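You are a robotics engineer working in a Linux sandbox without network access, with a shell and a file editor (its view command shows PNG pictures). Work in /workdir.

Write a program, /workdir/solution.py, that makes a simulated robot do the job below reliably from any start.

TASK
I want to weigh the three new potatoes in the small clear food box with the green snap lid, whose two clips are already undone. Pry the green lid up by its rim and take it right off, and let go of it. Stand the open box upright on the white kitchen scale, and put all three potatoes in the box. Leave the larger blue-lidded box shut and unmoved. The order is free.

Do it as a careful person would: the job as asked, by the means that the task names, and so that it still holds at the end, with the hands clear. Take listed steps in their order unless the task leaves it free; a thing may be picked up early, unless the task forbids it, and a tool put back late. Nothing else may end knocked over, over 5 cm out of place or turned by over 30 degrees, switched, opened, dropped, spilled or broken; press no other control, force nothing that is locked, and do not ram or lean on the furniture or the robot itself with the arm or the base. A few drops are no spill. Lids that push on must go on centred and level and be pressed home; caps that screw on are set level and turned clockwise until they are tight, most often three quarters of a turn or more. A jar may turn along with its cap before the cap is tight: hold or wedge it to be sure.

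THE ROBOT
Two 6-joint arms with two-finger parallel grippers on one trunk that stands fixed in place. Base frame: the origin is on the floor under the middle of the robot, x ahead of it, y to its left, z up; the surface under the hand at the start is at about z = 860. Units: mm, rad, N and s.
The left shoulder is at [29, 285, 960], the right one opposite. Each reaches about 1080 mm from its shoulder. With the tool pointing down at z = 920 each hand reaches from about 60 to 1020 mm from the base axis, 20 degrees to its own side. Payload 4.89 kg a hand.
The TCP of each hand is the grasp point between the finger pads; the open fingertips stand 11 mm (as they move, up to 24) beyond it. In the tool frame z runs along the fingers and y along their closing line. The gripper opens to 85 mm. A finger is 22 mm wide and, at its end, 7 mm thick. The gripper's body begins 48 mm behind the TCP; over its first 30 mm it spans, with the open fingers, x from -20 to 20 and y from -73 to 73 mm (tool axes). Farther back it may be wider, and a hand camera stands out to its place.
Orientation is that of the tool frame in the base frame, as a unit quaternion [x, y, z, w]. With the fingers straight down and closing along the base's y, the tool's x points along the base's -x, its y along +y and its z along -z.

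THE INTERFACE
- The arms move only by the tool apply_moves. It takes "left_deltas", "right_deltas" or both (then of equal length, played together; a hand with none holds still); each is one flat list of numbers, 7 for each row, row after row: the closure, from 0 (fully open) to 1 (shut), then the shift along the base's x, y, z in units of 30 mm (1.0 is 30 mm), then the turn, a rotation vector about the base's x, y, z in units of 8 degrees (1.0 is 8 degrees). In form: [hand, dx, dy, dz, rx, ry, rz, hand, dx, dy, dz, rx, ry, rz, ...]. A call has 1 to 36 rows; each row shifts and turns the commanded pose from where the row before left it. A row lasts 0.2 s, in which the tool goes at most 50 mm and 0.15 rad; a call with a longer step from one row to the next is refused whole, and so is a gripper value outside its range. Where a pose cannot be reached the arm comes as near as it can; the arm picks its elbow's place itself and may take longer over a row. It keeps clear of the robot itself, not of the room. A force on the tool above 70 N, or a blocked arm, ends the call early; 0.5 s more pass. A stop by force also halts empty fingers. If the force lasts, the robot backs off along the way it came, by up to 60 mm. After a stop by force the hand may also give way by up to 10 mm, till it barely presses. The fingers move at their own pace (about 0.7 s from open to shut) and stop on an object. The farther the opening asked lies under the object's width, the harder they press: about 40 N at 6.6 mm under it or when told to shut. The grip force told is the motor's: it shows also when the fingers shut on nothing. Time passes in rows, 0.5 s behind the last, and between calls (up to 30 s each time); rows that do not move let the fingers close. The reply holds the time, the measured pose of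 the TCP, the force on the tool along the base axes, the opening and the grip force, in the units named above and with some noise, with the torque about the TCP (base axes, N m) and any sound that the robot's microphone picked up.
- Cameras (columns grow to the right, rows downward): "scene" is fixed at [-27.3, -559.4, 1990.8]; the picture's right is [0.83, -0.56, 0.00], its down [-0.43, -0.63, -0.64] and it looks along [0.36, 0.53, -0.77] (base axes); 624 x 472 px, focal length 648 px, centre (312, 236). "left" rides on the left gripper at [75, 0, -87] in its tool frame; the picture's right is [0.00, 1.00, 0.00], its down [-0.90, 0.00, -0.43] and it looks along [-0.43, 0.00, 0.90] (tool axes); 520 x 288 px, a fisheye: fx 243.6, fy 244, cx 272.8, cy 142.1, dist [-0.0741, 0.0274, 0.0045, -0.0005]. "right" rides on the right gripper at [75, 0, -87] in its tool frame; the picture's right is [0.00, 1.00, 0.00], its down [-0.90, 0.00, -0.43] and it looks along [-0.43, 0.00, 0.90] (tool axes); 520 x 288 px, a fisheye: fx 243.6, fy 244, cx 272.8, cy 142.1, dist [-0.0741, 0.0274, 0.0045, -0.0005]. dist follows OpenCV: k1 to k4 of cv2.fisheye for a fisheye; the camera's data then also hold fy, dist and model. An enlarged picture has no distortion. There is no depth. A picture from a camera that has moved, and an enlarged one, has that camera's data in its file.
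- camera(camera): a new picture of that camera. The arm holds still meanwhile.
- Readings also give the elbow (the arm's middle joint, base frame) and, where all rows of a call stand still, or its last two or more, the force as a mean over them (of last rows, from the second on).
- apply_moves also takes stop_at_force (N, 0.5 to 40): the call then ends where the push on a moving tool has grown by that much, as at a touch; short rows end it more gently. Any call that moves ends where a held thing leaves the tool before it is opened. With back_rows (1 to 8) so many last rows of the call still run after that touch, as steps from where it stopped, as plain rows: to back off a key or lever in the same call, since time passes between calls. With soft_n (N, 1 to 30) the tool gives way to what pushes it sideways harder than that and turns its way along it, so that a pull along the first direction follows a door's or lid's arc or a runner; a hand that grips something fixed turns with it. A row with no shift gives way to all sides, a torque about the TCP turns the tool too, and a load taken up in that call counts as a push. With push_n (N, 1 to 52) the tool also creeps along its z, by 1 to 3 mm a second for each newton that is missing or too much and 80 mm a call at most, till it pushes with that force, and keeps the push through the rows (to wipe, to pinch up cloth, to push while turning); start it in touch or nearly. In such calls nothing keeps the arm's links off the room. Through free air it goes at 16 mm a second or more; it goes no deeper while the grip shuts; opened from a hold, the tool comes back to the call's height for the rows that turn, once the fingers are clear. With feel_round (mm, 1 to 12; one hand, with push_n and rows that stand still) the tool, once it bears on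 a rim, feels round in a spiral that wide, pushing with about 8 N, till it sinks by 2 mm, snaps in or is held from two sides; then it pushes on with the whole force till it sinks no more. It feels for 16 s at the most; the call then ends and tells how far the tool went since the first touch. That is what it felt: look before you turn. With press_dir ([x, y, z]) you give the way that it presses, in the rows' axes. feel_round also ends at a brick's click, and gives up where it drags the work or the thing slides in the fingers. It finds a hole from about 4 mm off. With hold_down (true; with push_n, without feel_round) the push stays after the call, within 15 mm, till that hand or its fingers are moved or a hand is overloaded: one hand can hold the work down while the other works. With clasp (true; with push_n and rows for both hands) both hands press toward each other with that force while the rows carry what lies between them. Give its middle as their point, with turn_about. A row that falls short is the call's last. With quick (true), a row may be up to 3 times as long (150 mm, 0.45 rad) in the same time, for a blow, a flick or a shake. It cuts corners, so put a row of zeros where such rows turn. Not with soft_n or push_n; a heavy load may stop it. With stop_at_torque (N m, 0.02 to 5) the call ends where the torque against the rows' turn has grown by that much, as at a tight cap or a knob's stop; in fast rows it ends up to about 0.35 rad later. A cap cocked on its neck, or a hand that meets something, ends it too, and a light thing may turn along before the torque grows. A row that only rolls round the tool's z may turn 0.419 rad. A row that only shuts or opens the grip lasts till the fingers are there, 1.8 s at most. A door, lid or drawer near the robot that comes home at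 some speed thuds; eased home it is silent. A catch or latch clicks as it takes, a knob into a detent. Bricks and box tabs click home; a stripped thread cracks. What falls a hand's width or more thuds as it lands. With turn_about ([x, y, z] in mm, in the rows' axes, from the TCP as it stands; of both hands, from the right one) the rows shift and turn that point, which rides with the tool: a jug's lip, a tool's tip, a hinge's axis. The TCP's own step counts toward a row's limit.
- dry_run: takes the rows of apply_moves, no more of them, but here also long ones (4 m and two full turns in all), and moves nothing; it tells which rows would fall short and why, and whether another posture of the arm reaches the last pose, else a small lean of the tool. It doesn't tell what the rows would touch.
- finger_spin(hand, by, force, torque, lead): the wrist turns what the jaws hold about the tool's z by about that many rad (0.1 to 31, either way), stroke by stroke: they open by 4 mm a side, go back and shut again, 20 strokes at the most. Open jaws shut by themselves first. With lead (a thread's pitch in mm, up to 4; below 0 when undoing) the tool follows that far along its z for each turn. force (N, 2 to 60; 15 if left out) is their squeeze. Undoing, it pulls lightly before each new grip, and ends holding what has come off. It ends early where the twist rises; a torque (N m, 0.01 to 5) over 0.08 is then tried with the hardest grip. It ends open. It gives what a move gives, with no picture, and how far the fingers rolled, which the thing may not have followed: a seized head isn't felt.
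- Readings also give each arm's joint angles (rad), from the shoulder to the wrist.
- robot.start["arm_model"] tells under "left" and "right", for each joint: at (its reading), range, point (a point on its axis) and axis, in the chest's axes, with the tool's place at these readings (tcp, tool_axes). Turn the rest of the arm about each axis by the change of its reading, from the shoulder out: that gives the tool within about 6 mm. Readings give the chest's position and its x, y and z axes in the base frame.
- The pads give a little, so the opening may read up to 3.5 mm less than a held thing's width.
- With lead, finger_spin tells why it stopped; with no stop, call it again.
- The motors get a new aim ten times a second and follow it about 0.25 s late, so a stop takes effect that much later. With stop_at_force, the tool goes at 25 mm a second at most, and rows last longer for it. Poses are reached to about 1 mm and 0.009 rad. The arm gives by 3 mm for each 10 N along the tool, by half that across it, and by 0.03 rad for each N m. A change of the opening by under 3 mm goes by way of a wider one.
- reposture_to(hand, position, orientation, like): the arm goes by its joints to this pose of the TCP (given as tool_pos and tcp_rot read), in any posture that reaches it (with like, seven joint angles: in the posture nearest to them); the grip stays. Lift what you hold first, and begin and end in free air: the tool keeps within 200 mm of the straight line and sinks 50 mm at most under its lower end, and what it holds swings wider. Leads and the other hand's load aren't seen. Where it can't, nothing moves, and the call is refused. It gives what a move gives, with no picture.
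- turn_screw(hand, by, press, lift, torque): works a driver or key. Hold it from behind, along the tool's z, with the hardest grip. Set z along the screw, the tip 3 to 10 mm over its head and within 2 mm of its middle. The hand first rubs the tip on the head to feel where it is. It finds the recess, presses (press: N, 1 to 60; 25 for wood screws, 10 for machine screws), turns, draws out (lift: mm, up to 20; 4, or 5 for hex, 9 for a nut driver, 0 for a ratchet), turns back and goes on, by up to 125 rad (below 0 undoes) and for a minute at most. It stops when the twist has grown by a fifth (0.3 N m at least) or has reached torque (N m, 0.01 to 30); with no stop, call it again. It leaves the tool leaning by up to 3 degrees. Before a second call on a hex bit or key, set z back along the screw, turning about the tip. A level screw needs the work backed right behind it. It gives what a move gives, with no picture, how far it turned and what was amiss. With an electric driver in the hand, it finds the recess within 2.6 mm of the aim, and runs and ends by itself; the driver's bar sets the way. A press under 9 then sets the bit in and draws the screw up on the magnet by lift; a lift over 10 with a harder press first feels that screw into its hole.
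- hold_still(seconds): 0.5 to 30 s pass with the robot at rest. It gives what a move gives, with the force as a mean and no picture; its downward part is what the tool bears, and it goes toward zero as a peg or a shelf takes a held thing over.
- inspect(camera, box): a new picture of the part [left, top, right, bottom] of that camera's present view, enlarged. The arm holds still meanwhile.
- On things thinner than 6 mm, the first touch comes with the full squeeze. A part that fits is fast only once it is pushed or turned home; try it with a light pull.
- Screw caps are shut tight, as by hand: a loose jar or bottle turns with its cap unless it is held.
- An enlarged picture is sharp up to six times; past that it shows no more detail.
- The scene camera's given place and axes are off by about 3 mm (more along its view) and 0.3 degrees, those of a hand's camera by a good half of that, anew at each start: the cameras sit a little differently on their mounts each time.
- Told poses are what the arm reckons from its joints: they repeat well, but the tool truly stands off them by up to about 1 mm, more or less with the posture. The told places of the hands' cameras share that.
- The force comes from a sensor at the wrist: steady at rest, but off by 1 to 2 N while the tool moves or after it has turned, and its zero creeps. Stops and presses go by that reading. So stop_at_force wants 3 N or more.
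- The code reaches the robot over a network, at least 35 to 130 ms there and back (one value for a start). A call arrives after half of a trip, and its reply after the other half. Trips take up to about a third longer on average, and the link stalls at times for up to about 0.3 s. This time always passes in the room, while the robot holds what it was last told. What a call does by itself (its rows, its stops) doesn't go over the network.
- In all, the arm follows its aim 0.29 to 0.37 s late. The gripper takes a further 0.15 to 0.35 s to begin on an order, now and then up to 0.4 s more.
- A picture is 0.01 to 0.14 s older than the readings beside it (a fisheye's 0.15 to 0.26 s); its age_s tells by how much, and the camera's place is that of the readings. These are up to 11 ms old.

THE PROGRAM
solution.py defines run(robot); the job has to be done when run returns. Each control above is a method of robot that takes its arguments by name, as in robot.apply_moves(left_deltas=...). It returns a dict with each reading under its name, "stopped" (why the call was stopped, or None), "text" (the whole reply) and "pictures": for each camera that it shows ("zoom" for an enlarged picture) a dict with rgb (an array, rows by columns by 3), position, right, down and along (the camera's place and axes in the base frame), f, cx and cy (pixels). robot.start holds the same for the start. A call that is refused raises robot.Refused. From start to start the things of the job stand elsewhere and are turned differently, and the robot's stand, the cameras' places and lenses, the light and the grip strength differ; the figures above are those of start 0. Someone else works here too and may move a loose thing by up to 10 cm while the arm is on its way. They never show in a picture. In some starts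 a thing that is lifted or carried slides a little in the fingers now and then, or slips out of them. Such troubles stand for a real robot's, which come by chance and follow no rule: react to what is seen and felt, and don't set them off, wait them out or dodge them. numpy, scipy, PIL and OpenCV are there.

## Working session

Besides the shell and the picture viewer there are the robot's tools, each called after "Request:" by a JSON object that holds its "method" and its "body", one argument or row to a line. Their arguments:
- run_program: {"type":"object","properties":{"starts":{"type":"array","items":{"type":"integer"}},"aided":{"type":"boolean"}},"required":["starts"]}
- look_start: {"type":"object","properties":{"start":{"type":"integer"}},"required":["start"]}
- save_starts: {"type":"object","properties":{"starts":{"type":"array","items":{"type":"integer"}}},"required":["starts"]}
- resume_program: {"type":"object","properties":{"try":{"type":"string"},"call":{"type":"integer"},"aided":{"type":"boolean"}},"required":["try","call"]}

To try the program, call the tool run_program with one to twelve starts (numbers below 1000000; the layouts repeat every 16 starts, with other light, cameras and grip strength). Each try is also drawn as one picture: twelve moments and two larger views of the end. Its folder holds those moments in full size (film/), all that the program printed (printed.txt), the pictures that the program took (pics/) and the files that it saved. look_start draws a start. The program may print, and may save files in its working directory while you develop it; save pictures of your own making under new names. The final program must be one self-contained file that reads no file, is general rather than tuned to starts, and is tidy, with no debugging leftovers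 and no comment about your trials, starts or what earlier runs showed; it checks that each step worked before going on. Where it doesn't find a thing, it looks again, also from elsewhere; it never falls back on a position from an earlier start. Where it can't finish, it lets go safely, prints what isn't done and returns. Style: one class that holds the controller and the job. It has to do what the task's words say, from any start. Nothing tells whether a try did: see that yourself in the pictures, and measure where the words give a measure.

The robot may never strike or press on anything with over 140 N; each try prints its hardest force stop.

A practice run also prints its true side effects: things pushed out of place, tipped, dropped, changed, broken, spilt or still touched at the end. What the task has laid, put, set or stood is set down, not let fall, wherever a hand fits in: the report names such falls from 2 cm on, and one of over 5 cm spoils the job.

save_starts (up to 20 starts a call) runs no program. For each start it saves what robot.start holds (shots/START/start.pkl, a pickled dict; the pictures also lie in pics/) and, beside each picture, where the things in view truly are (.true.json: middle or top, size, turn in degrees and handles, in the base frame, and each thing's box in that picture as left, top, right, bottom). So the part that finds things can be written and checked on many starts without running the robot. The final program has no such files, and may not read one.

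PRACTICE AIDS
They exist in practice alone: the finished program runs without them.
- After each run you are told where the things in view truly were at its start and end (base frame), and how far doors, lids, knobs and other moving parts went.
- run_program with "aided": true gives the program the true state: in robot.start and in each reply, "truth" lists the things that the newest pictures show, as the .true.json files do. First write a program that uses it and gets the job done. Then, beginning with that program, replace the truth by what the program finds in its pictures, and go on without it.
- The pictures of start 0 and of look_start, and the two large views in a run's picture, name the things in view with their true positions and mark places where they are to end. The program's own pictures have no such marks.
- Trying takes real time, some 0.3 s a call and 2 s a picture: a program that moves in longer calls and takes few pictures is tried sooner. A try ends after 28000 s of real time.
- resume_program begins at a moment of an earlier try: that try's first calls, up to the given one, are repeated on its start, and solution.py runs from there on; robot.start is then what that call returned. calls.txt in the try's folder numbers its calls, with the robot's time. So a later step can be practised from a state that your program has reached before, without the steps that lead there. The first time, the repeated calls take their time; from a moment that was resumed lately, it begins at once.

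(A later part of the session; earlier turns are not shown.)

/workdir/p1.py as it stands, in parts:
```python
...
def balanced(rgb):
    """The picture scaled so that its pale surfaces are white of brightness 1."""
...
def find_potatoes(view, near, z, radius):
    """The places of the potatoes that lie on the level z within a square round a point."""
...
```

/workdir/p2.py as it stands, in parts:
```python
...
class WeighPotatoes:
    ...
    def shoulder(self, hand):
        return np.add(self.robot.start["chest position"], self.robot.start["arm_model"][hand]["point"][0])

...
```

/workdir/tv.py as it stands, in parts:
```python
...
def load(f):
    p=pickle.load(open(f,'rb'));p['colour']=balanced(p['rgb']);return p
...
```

Request:
{"method": "run_program", "body": {
  "starts": [264013,372814,480015,590400]
}}

```text
start 264013: the program ran to its end; ended at 271 s after 132 calls; force stops 0; side effects: none; picture: runs/045_start264013/film.png
truly, at the start (base frame, mm): food box middle [500.0, -200.0, 954.0], turned 180.0 degrees; kitchen scale pan top [688.0, 45.0, 878.0], turned -90.0 degrees; new potato middle [443.0, -7.0, 877.0], turned -150.0 degrees; new potato middle [412.0, 193.0, 877.0], turned -37.0 degrees; new potato middle [638.0, -130.0, 876.0], turned -126.0 degrees; green-lidded food box clip middle [598.0, -200.0, 989.0], turned to 100.0 degrees (shut 0.0, open 100.0); lid middle [500.0, -200.0, 983.0], turned 180.0 degrees; measuring jug middle [635.0, -395.0, 932.0], turned -90.0 degrees; green-lidded food box clip middle [402.0, -200.0, 989.0], turned to 100.0 degrees (shut 0.0, open 100.0); lid middle [500.0, -200.0, 919.0], turned 180.0 degrees; sandwich box clip middle [595.0, -200.0, 912.0], turned to 0.0 degrees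 (shut 0.0, open 100.0); toaster browning dial middle [701.0, -260.0, 898.0], turned to 100.0 degrees (shut 0.0, open 250.0); toaster lever middle [811.0, -230.0, 986.0], slid to -0.0 (shut 0.0, open 76.0); sandwich box clip middle [405.0, -200.0, 912.0], turned to 0.0 degrees (shut 0.0, open 100.0); sandwich box middle [500.0, -200.0, 890.0], turned 180.0 degrees; mug middle [810.0, -375.0, 907.0], turned 0.0 degrees
truly, at the end (base frame, mm): food box middle [696.0, 47.0, 908.0], turned -179.0 degrees; kitchen scale pan top [688.0, 45.0, 878.0], turned -90.0 degrees; new potato middle [655.0, 45.0, 899.0], turned 98.0 degrees; food box top [696.0, 47.0, 882.0], turned -179.0 degrees; new potato middle [700.0, 49.0, 899.0], turned -75.0 degrees; new potato middle [744.0, 49.0, 898.0], turned 87.0 degrees; kitchen scale tare button middle [584.0, -10.0, 879.0], slid to -0.0 (shut 0.0, open 2.0); sandwich box clip middle [405.0, -200.0, 912.0], turned to 0.0 degrees (shut 0.0, open 100.0); lid middle [500.0, -200.0, 919.0], turned 180.0 degrees; green-lidded food box clip middle [526.0, 270.0, 874.0], turned to 99.6 degrees (shut 0.0, open 100.0); sandwich box middle [500.0, -200.0, 890.0], turned 180.0 degrees; kitchen scale middle [670.0, 45.0, 869.0], turned -90.0 degrees; lid middle [441.0, 319.0, 868.0], turned 150.0 degrees; sandwich box clip middle [595.0, -200.0, 912.0], turned to 0.0 degrees (shut 0.0, open 100.0); measuring jug middle [635.0, -395.0, 932.0], turned -90.0 degrees
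truly, parts that move: green-lidded food box clip turns from 0 (shut) to 100 (open) degrees: 100 at the start, 100 to 100 on the way, 100 at the end; green-lidded food box clip turns from 0 (shut) to 100 (open) degrees: 100 at the start, 100 to 100 on the way, 100 at the end; sandwich box clip turns from 0 (shut) to 100 (open) degrees: 0 at the start, 0 to 0 on the way, 0 at the end; toaster browning dial turns from 0 (shut) to 250 (open) degrees: 100 at the start, 100 to 100 on the way, 100 at the end; toaster lever slides from 0 (shut) to 76 (open) mm: -0 at the start, -0 to -0 on the way, -0 at the end; sandwich box clip turns from 0 (shut) to 100 (open) degrees: 0 at the start, 0 to 0 on the way, 0 at the end; kitchen scale tare button slides from 0 (shut) to 2 (open) mm: -0 at the start, -0 to -0 on the way, -0 at the end; tea drawer slides from 0 (shut) to 420 (open) mm: 0 at the start, 0 to 0 on the way, 0 at the end
Done: the lid is off, and the box stands on the scale with the three potatoes in it.

start 372814: the program ran to its end; ended at 266 s after 132 calls; force stops 0; side effects: none; picture: runs/045_start372814/film.png
truly, at the start (base frame, mm): food box middle [500.0, -200.0, 954.0], turned 180.0 degrees; kitchen scale pan top [688.0, 45.0, 878.0], turned -90.0 degrees; new potato middle [374.0, 37.0, 877.0], turned -30.0 degrees; food box top [500.0, -200.0, 928.0], turned 180.0 degrees; new potato middle [513.0, 162.0, 877.0], turned 71.0 degrees; new potato middle [441.0, 200.0, 876.0], turned -168.0 degrees; lid middle [500.0, -200.0, 983.0], turned 180.0 degrees; green-lidded food box clip middle [598.0, -200.0, 989.0], turned to 100.0 degrees (shut 0.0, open 100.0); green-lidded food box clip middle [402.0, -200.0, 989.0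], turned to 100.0 degrees (shut 0.0, open 100.0); lid middle [500.0, -200.0, 919.0], turned 180.0 degrees; sandwich box clip middle [595.0, -200.0, 912.0], turned to 0.0 degrees (shut 0.0, open 100.0); sandwich box clip middle [405.0, -200.0, 912.0], turned to 0.0 degrees (shut 0.0, open 100.0); sandwich box middle [500.0, -200.0, 890.0], turned 180.0 degrees; measuring jug middle [635.0, -395.0, 932.0], turned -90.0 degrees; toaster browning dial middle [701.0, -260.0, 898.0], turned to 100.0 degrees (shut 0.0, open 250.0); toaster lever middle [811.0, -230.0, 986.0], slid to -0.0 (shut 0.0, open 76.0)
truly, at the end (base frame, mm): food box middle [691.0, 44.0, 908.0], turned -180.0 degrees; kitchen scale pan top [688.0, 45.0, 878.0], turned -90.0 degrees; new potato middle [697.0, 40.0, 899.0], turned -82.0 degrees; food box top [691.0, 44.0, 882.0], turned -180.0 degrees; new potato middle [736.0, 43.0, 899.0], turned -81.0 degrees; new potato middle [652.0, 42.0, 898.0], turned 80.0 degrees; kitchen scale tare button middle [584.0, -10.0, 879.0], slid to -0.0 (shut 0.0, open 2.0); sandwich box clip middle [405.0, -200.0, 912.0], turned to 0.0 degrees (shut 0.0, open 100.0); green-lidded food box clip middle [385.0, 263.0, 874.0], turned to 99.6 degrees (shut 0.0, open 100.0); lid middle [500.0, -200.0, 919.0], turned 180.0 degrees; sandwich box middle [500.0, -200.0, 890.0], turned 180.0 degrees; kitchen scale middle [670.0, 45.0, 869.0], turned -90.0 degrees; sandwich box clip middle [595.0, -200.0, 912.0], turned to 0.0 degrees (shut 0.0, open 100.0); measuring jug middle [635.0, -395.0, 932.0], turned -90.0 degrees; lid middle [386.0, 361.0, 868.0], turned 90.0 degrees
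truly, parts that move: green-lidded food box clip turns from 0 (shut) to 100 (open) degrees: 100 at the start, 100 to 100 on the way, 100 at the end; green-lidded food box clip turns from 0 (shut) to 100 (open) degrees: 100 at the start, 100 to 100 on the way, 100 at the end; sandwich box clip turns from 0 (shut) to 100 (open) degrees: 0 at the start, 0 to 0 on the way, 0 at the end; sandwich box clip turns from 0 (shut) to 100 (open) degrees: 0 at the start, 0 to 0 on the way, 0 at the end; toaster browning dial turns from 0 (shut) to 250 (open) degrees: 100 at the start, 100 to 100 on the way, 100 at the end; toaster lever slides from 0 (shut) to 76 (open) mm: -0 at the start, -0 to -0 on the way, -0 at the end; kitchen scale tare button slides from 0 (shut) to 2 (open) mm: -0 at the start, -0 to -0 on the way, -0 at the end; tea drawer slides from 0 (shut) to 420 (open) mm: 0 at the start, 0 to 0 on the way, 0 at the end
Done: the lid is off, and the box stands on the scale with the three potatoes in it.

start 480015: the program ran to its end; ended at 257 s after 133 calls; force stops 0; side effects: none; picture: runs/045_start480015/film.png
truly, at the start (base frame, mm): food box middle [400.0, -150.0, 954.0], turned 180.0 degrees; kitchen scale pan top [588.0, 95.0, 878.0], turned -90.0 degrees; new potato middle [234.0, 120.0, 877.0], turned -77.0 degrees; new potato middle [350.0, 335.0, 877.0], turned -103.0 degrees; new potato middle [372.0, 200.0, 876.0], turned 96.0 degrees; green-lidded food box clip middle [498.0, -150.0, 989.0], turned to 100.0 degrees (shut 0.0, open 100.0); lid middle [400.0, -150.0, 983.0], turned 180.0 degrees; toaster lever middle [711.0, -180.0, 986.0], slid to -0.0 (shut 0.0, open 76.0); lid middle [400.0, -150.0, 919.0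], turned 180.0 degrees; toaster browning dial middle [601.0, -210.0, 898.0], turned to 100.0 degrees (shut 0.0, open 250.0); measuring jug middle [535.0, -345.0, 932.0], turned -90.0 degrees; green-lidded food box clip middle [302.0, -150.0, 989.0], turned to 100.0 degrees (shut 0.0, open 100.0); toaster cancel button middle [605.0, -150.0, 898.0], slid to -0.0 (shut 0.0, open 2.0); toaster middle [742.0, -180.0, 955.0], turned -90.0 degrees; rice jar lid middle [735.0, -25.0, 1002.0], turned 180.0 degrees; sandwich box middle [400.0, -150.0, 890.0], turned 180.0 degrees
truly, at the end (base frame, mm): food box middle [594.0, 94.0, 908.0], turned -180.0 degrees; kitchen scale pan top [588.0, 95.0, 878.0], turned -90.0 degrees; new potato middle [592.0, 99.0, 899.0], turned 141.0 degrees; food box top [594.0, 94.0, 882.0], turned -180.0 degrees; new potato middle [547.0, 94.0, 899.0], turned 101.0 degrees; new potato middle [639.0, 91.0, 898.0], turned -56.0 degrees; lid middle [349.0, 112.0, 868.0], turned 135.0 degrees; green-lidded food box clip middle [281.0, 182.0, 874.0], turned to 99.5 degrees (shut 0.0, open 100.0); green-lidded food box clip middle [418.0, 43.0, 874.0], turned to 99.5 degrees (shut 0.0, open 100.0); kitchen scale tare button middle [484.0, 40.0, 879.0], slid to -0.0 (shut 0.0, open 2.0); sandwich box clip middle [305.0, -150.0, 912.0], turned to 0.0 degrees (shut 0.0, open 100.0); lid middle [400.0, -150.0, 919.0], turned 180.0 degrees; measuring jug middle [535.0, -345.0, 932.0], turned -90.0 degrees; small plate middle [547.0, -550.0, 876.0], turned -160.0 degrees; small plate middle [548.0, -550.0, 870.0], turned 180.0 degrees; sandwich box middle [400.0, -150.0, 890.0], turned 180.0 degrees
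truly, parts that move: green-lidded food box clip turns from 0 (shut) to 100 (open) degrees: 100 at the start, 100 to 100 on the way, 100 at the end; toaster lever slides from 0 (shut) to 76 (open) mm: -0 at the start, -0 to -0 on the way, -0 at the end; toaster browning dial turns from 0 (shut) to 250 (open) degrees: 100 at the start, 100 to 100 on the way, 100 at the end; green-lidded food box clip turns from 0 (shut) to 100 (open) degrees: 100 at the start, 100 to 100 on the way, 100 at the end; toaster cancel button slides from 0 (shut) to 2 (open) mm: -0 at the start, -0 to -0 on the way, -0 at the end; sandwich box clip turns from 0 (shut) to 100 (open) degrees: 0 at the start, 0 to 0 on the way, 0 at the end; kitchen scale tare button slides from 0 (shut) to 2 (open) mm: -0 at the start, -0 to -0 on the way, -0 at the end; sandwich box clip turns from 0 (shut) to 100 (open) degrees: 0 at the start, 0 to 0 on the way, 0 at the end
Done: the lid is off, and the box stands on the scale with the three potatoes in it.

start 590400: the program ran to its end; ended at 256 s after 131 calls; force stops 0; side effects: none; picture: runs/045_start590400/film.png
truly, at the start (base frame, mm): food box middle [500.0, -100.0, 954.0], turned 180.0 degrees; kitchen scale pan top [688.0, 145.0, 878.0], turned -90.0 degrees; new potato middle [501.0, 110.0, 877.0], turned -65.0 degrees; food box top [500.0, -100.0, 928.0], turned 180.0 degrees; new potato middle [476.0, 407.0, 877.0], turned 112.0 degrees; new potato middle [336.0, 101.0, 876.0], turned -57.0 degrees; green-lidded food box clip middle [402.0, -100.0, 989.0], turned to 100.0 degrees (shut 0.0, open 100.0); lid middle [500.0, -100.0, 983.0], turned 180.0 degrees; sandwich box clip middle [405.0, -100.0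, 912.0], turned to 0.0 degrees (shut 0.0, open 100.0); green-lidded food box clip middle [598.0, -100.0, 989.0], turned to 100.0 degrees (shut 0.0, open 100.0); lid middle [500.0, -100.0, 919.0], turned 180.0 degrees; sandwich box middle [500.0, -100.0, 890.0], turned 180.0 degrees; slice of bread middle [680.0, 366.0, 873.0]; kitchen scale tare button middle [584.0, 90.0, 879.0], slid to -0.0 (shut 0.0, open 2.0); sandwich box clip middle [595.0, -100.0, 912.0], turned to 0.0 degrees (shut 0.0, open 100.0); bread plate middle [680.0, 365.0, 870.0], turned 180.0 degrees
truly, at the end (base frame, mm): food box middle [689.0, 147.0, 908.0], turned -180.0 degrees; kitchen scale pan top [688.0, 145.0, 878.0], turned -90.0 degrees; new potato middle [737.0, 152.0, 899.0], turned -72.0 degrees; food box top [689.0, 147.0, 882.0], turned -180.0 degrees; new potato middle [642.0, 143.0, 899.0], turned 99.0 degrees; new potato middle [694.0, 142.0, 898.0], turned -93.0 degrees; green-lidded food box clip middle [426.0, 164.0, 874.0], turned to 99.5 degrees (shut 0.0, open 100.0); lid middle [400.0, 259.0, 868.0], turned 105.0 degrees; kitchen scale tare button middle [584.0, 90.0, 879.0], slid to -0.0 (shut 0.0, open 2.0); sandwich box clip middle [405.0, -100.0, 912.0], turned to 0.0 degrees (shut 0.0, open 100.0); green-lidded food box clip middle [375.0, 353.0, 874.0], turned to 99.5 degrees (shut 0.0, open 100.0); lid middle [500.0, -100.0, 919.0], turned 180.0 degrees; sandwich box middle [500.0, -100.0, 890.0], turned 180.0 degrees; kitchen scale middle [670.0, 145.0, 869.0], turned -90.0 degrees; sandwich box clip middle [595.0, -100.0, 912.0], turned to 0.0 degrees (shut 0.0, open 100.0)
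truly, parts that move: green-lidded food box clip turns from 0 (shut) to 100 (open) degrees: 100 at the start, 99.9 to 100 on the way, 99.9 at the end; sandwich box clip turns from 0 (shut) to 100 (open) degrees: 0 at the start, 0 to 0 on the way, 0 at the end; green-lidded food box clip turns from 0 (shut) to 100 (open) degrees: 100 at the start, 99.9 to 100 on the way, 99.9 at the end; kitchen scale tare button slides from 0 (shut) to 2 (open) mm: -0 at the start, -0 to -0 on the way, -0 at the end; sandwich box clip turns from 0 (shut) to 100 (open) degrees: 0 at the start, 0 to 0 on the way, 0 at the end; toaster cancel button slides from 0 (shut) to 2 (open) mm: -0 at the start, -0 to -0 on the way, -0 at the end; toaster browning dial turns from 0 (shut) to 250 (open) degrees: 100 at the start, 100 to 100 on the way, 100 at the end; tea drawer slides from 0 (shut) to 420 (open) mm: 0 at the start, 0 to 0 on the way, 0 at the end
Done: the lid is off, and the box stands on the scale with the three potatoes in it.
```

```bash
cd /workdir; for s in 188812 951210 609607 142402 81601; do awk '{printf "%s", substr($4,1,1)}' runs/044_start$s/calls.txt; echo " $s"; done; ls runs/044_start188812/pics | grep png | tr '\n' ' '
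```

```text
caacacacrcacaacaraaaaaaaaaaaaaaaracaaaaaaaaaraacacacacaaaacaaaaacacacaacaacaaaacaaaaacacacaacaacaaaacaaaaacacacaacaacaaaacaaaaacacacacacacac 188812
caacacacrcacaacaraaaaaaaaaaaaaaaracaaaaaaaaaraacacacacaaaacaaaaacacacaacaacaaaacaaaaacacacaacaacaaaacaaaaacacacaacaacaaaacaaaaacacac 951210
caacacacrcacaacaraaaaaaaaaaaaaaaracaaaaaaaaaraacacacacaaaacaaaaacacacaacaacaaaacaaaaacacacaacaacaaaacaaaaacacacaacaacaaaacaaaaacacacac 609607
caacacacrcacaacaraaaaaaaaaaaaaaaracaaaaaaaaaraacacacacaaaacaaaaacacacaacaacaaaacaaaaacacacaacaacaaaacaaaaacacacaacaacaaaacaaaaacacacac 142402
caacacacrcacaacaraaaaaaaaaaaaaaaaracaaaaaaaaaraacacacacaaaacaaaaacacacaacaacaaaacaaaaacacacaacaacaaaacaaaaacacacaacaacaaaacaaaaacacac 81601
000_left.png 000_right.png 000_scene.png 001_right.png 004_right.png 007_left.png 009_left.png 012_right.png 014_right.png 018_right.png 043_left.png 060_left.png 062_left.png 065_left.png 068_left.png 074_left.png 081_left.png 084_left.png 086_left.png 090_left.png 094_left.png 100_left.png 107_left.png 110_left.png 112_left.png 116_left.png 119_left.png 125_left.png 132_left.png 135_left.png 137_left.png 140_left.png 144_left.png 150_left.png 157_left.png 159_left.png 161_left.png 163_left.png 165_left.png 168_left.png 170_left.png 
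```

View /workdir/runs/044_start188812/film.png

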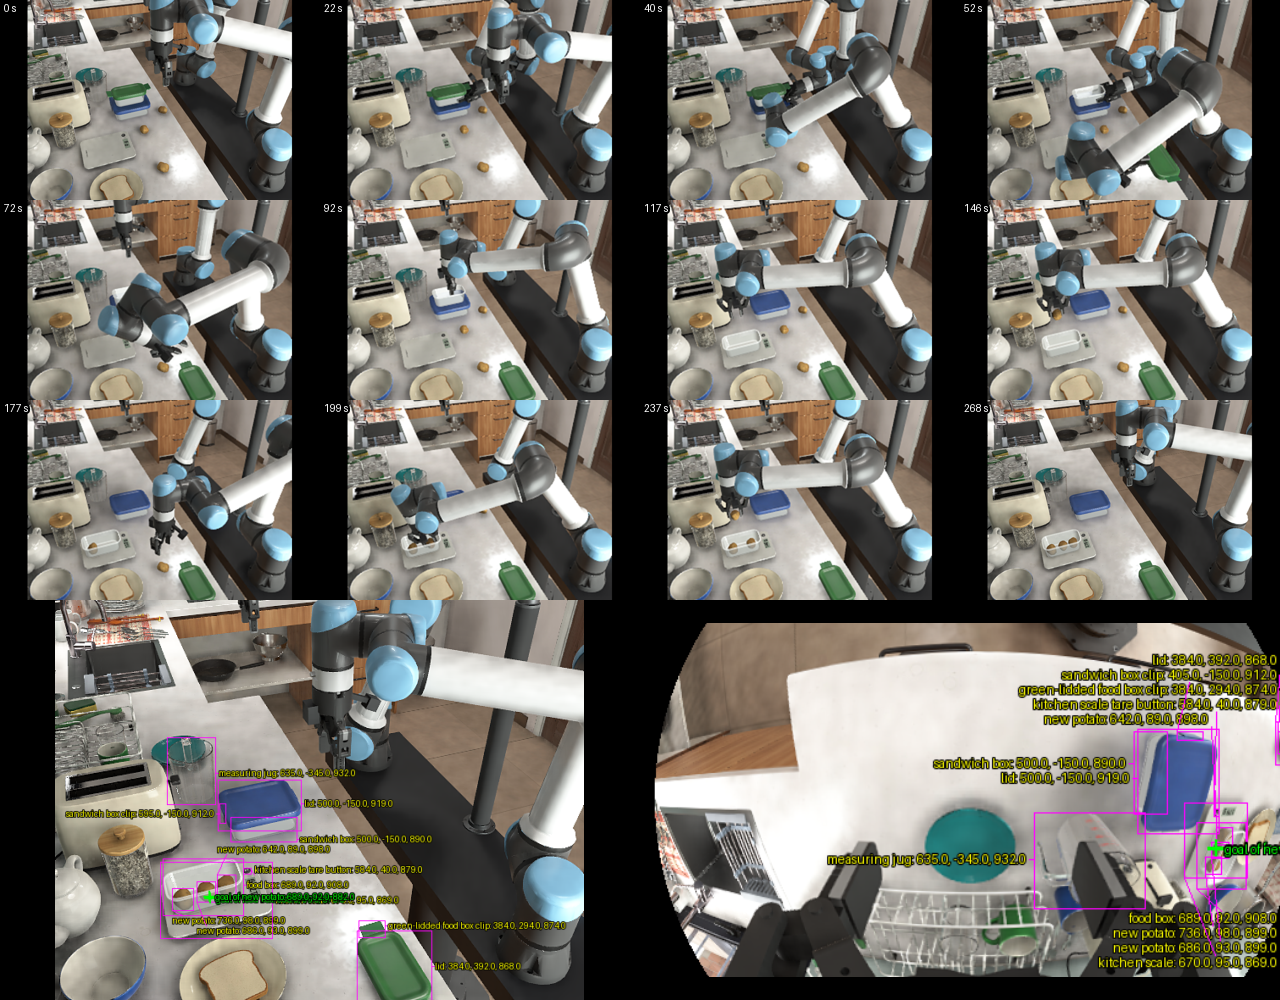

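```bash
cd /workdir; python3 - <<'E'
import json,numpy as np
from PIL import Image
exec(open('p1.py').read())
for n in (135,137,140,157,159,161,163,165,168,170):
    b=f'runs/044_start188812/pics/{n:03d}_left'
    try: v=json.load(open(b+'.json'))
    except Exception as e: print(n,e);continue
    v['colour']=balanced(np.array(Image.open(b+'.png').convert('RGB')))
    try: print(n,np.round(v['position']),[np.round(p[:2]).tolist() for p in find_potatoes(v,v['position'],860,300)])
    except Exception as e: print(n,repr(e),list(v))
E
cat p1.py p2.py | cmp - solution.py && echo same; grep -n '#' solution.py | grep -v -- '-----' | cut -c1-140
```

```text
135 [ 692.  116. 1136.] [[646.0, 86.0], [733.0, 90.0]]
137 [ 269.  -77. 1168.] [[343.0, -78.0]]
140 [ 295.  -20. 1088.] [[344.0, -79.0]]
157 [ 532.   94. 1238.] [[648.0, 87.0], [696.0, 92.0], [748.0, 97.0]]
159 [ 688.  116. 1137.] [[637.0, 85.0], [686.0, 89.0], [741.0, 94.0]]
161 [ 226.   70. 1169.] []
163 [ 227.  -21. 1169.] [[268.0, 114.0], [271.0, 171.0], [274.0, 234.0]]
165 [ 200. -105. 1168.] []
168 [ 193. -179. 1169.] []
170 [ 326.  100. 1279.] []
same
15:PAN_Z = COUNTER_Z + 18          # top of the scale
16:SEAT_Z = COUNTER_Z + 64         # hollow of the blue lid, in which the food box stands
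18:# Outlines: half length, half width and corner radius.
28:LID_SEAT = 51                   # from the underside of the box to that of its lid
30:LID_HOLLOW = 13                 # from the underside of the lid to the flat within its rim
32:BOX_EDGES = ((59, (RIM, MOUTH)), (4, (FOOT,)))      # heights and outlines
33:PAN_OFFSET = 18                 # from the middle of the scale to that of its pan
34:LEVELS = (COUNTER_Z, COUNTER_Z + LID_HOLLOW, PAN_Z, SEAT_Z)     # on which a potato may lie
39:# Joint angles near the wanted postures; in each the forearm stays above the hand.
45:CLEAR_Z = COUNTER_Z + 240       # a hand at this height passes over everything on the counter
259:        return marks + 0.06 * (np.indices(grey.shape).sum(0) % 2)       # a faint grain, so that blank parts can't match
268:    if score < 0.55 or not 1.03 < green / max(red, blue, 0.1) < 1.2:    # the display is faintly green
349:        self.loose = []         # places of the potatoes outside the box
350:        self.boxed = []         # those in it, as (along, left) of the box
351:        self.bad_grips = []     # places and headings at which the fingers met something
352:        self.picked_at = None   # pose at which the left hand took up what it carries
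547:            for offset in ((-50, 0, -170), (-50, 50, -200), (-40, -40, -230)):      # the fingers don't hide it
606:        self.set_lid((self.lid + sight_lid(9)) / 2)     # the camera has turned round, so its errors cancel
628:        wall = depth - push / 1.15      # the held box gives way by about 1 mm for each newton
689:            # Tall things stand behind the scale and to its right, so the wrist keeps away from there.
807:        # The far side of the box can sag by some 30 mm in this grip, so it is carried well above what it passes.
```

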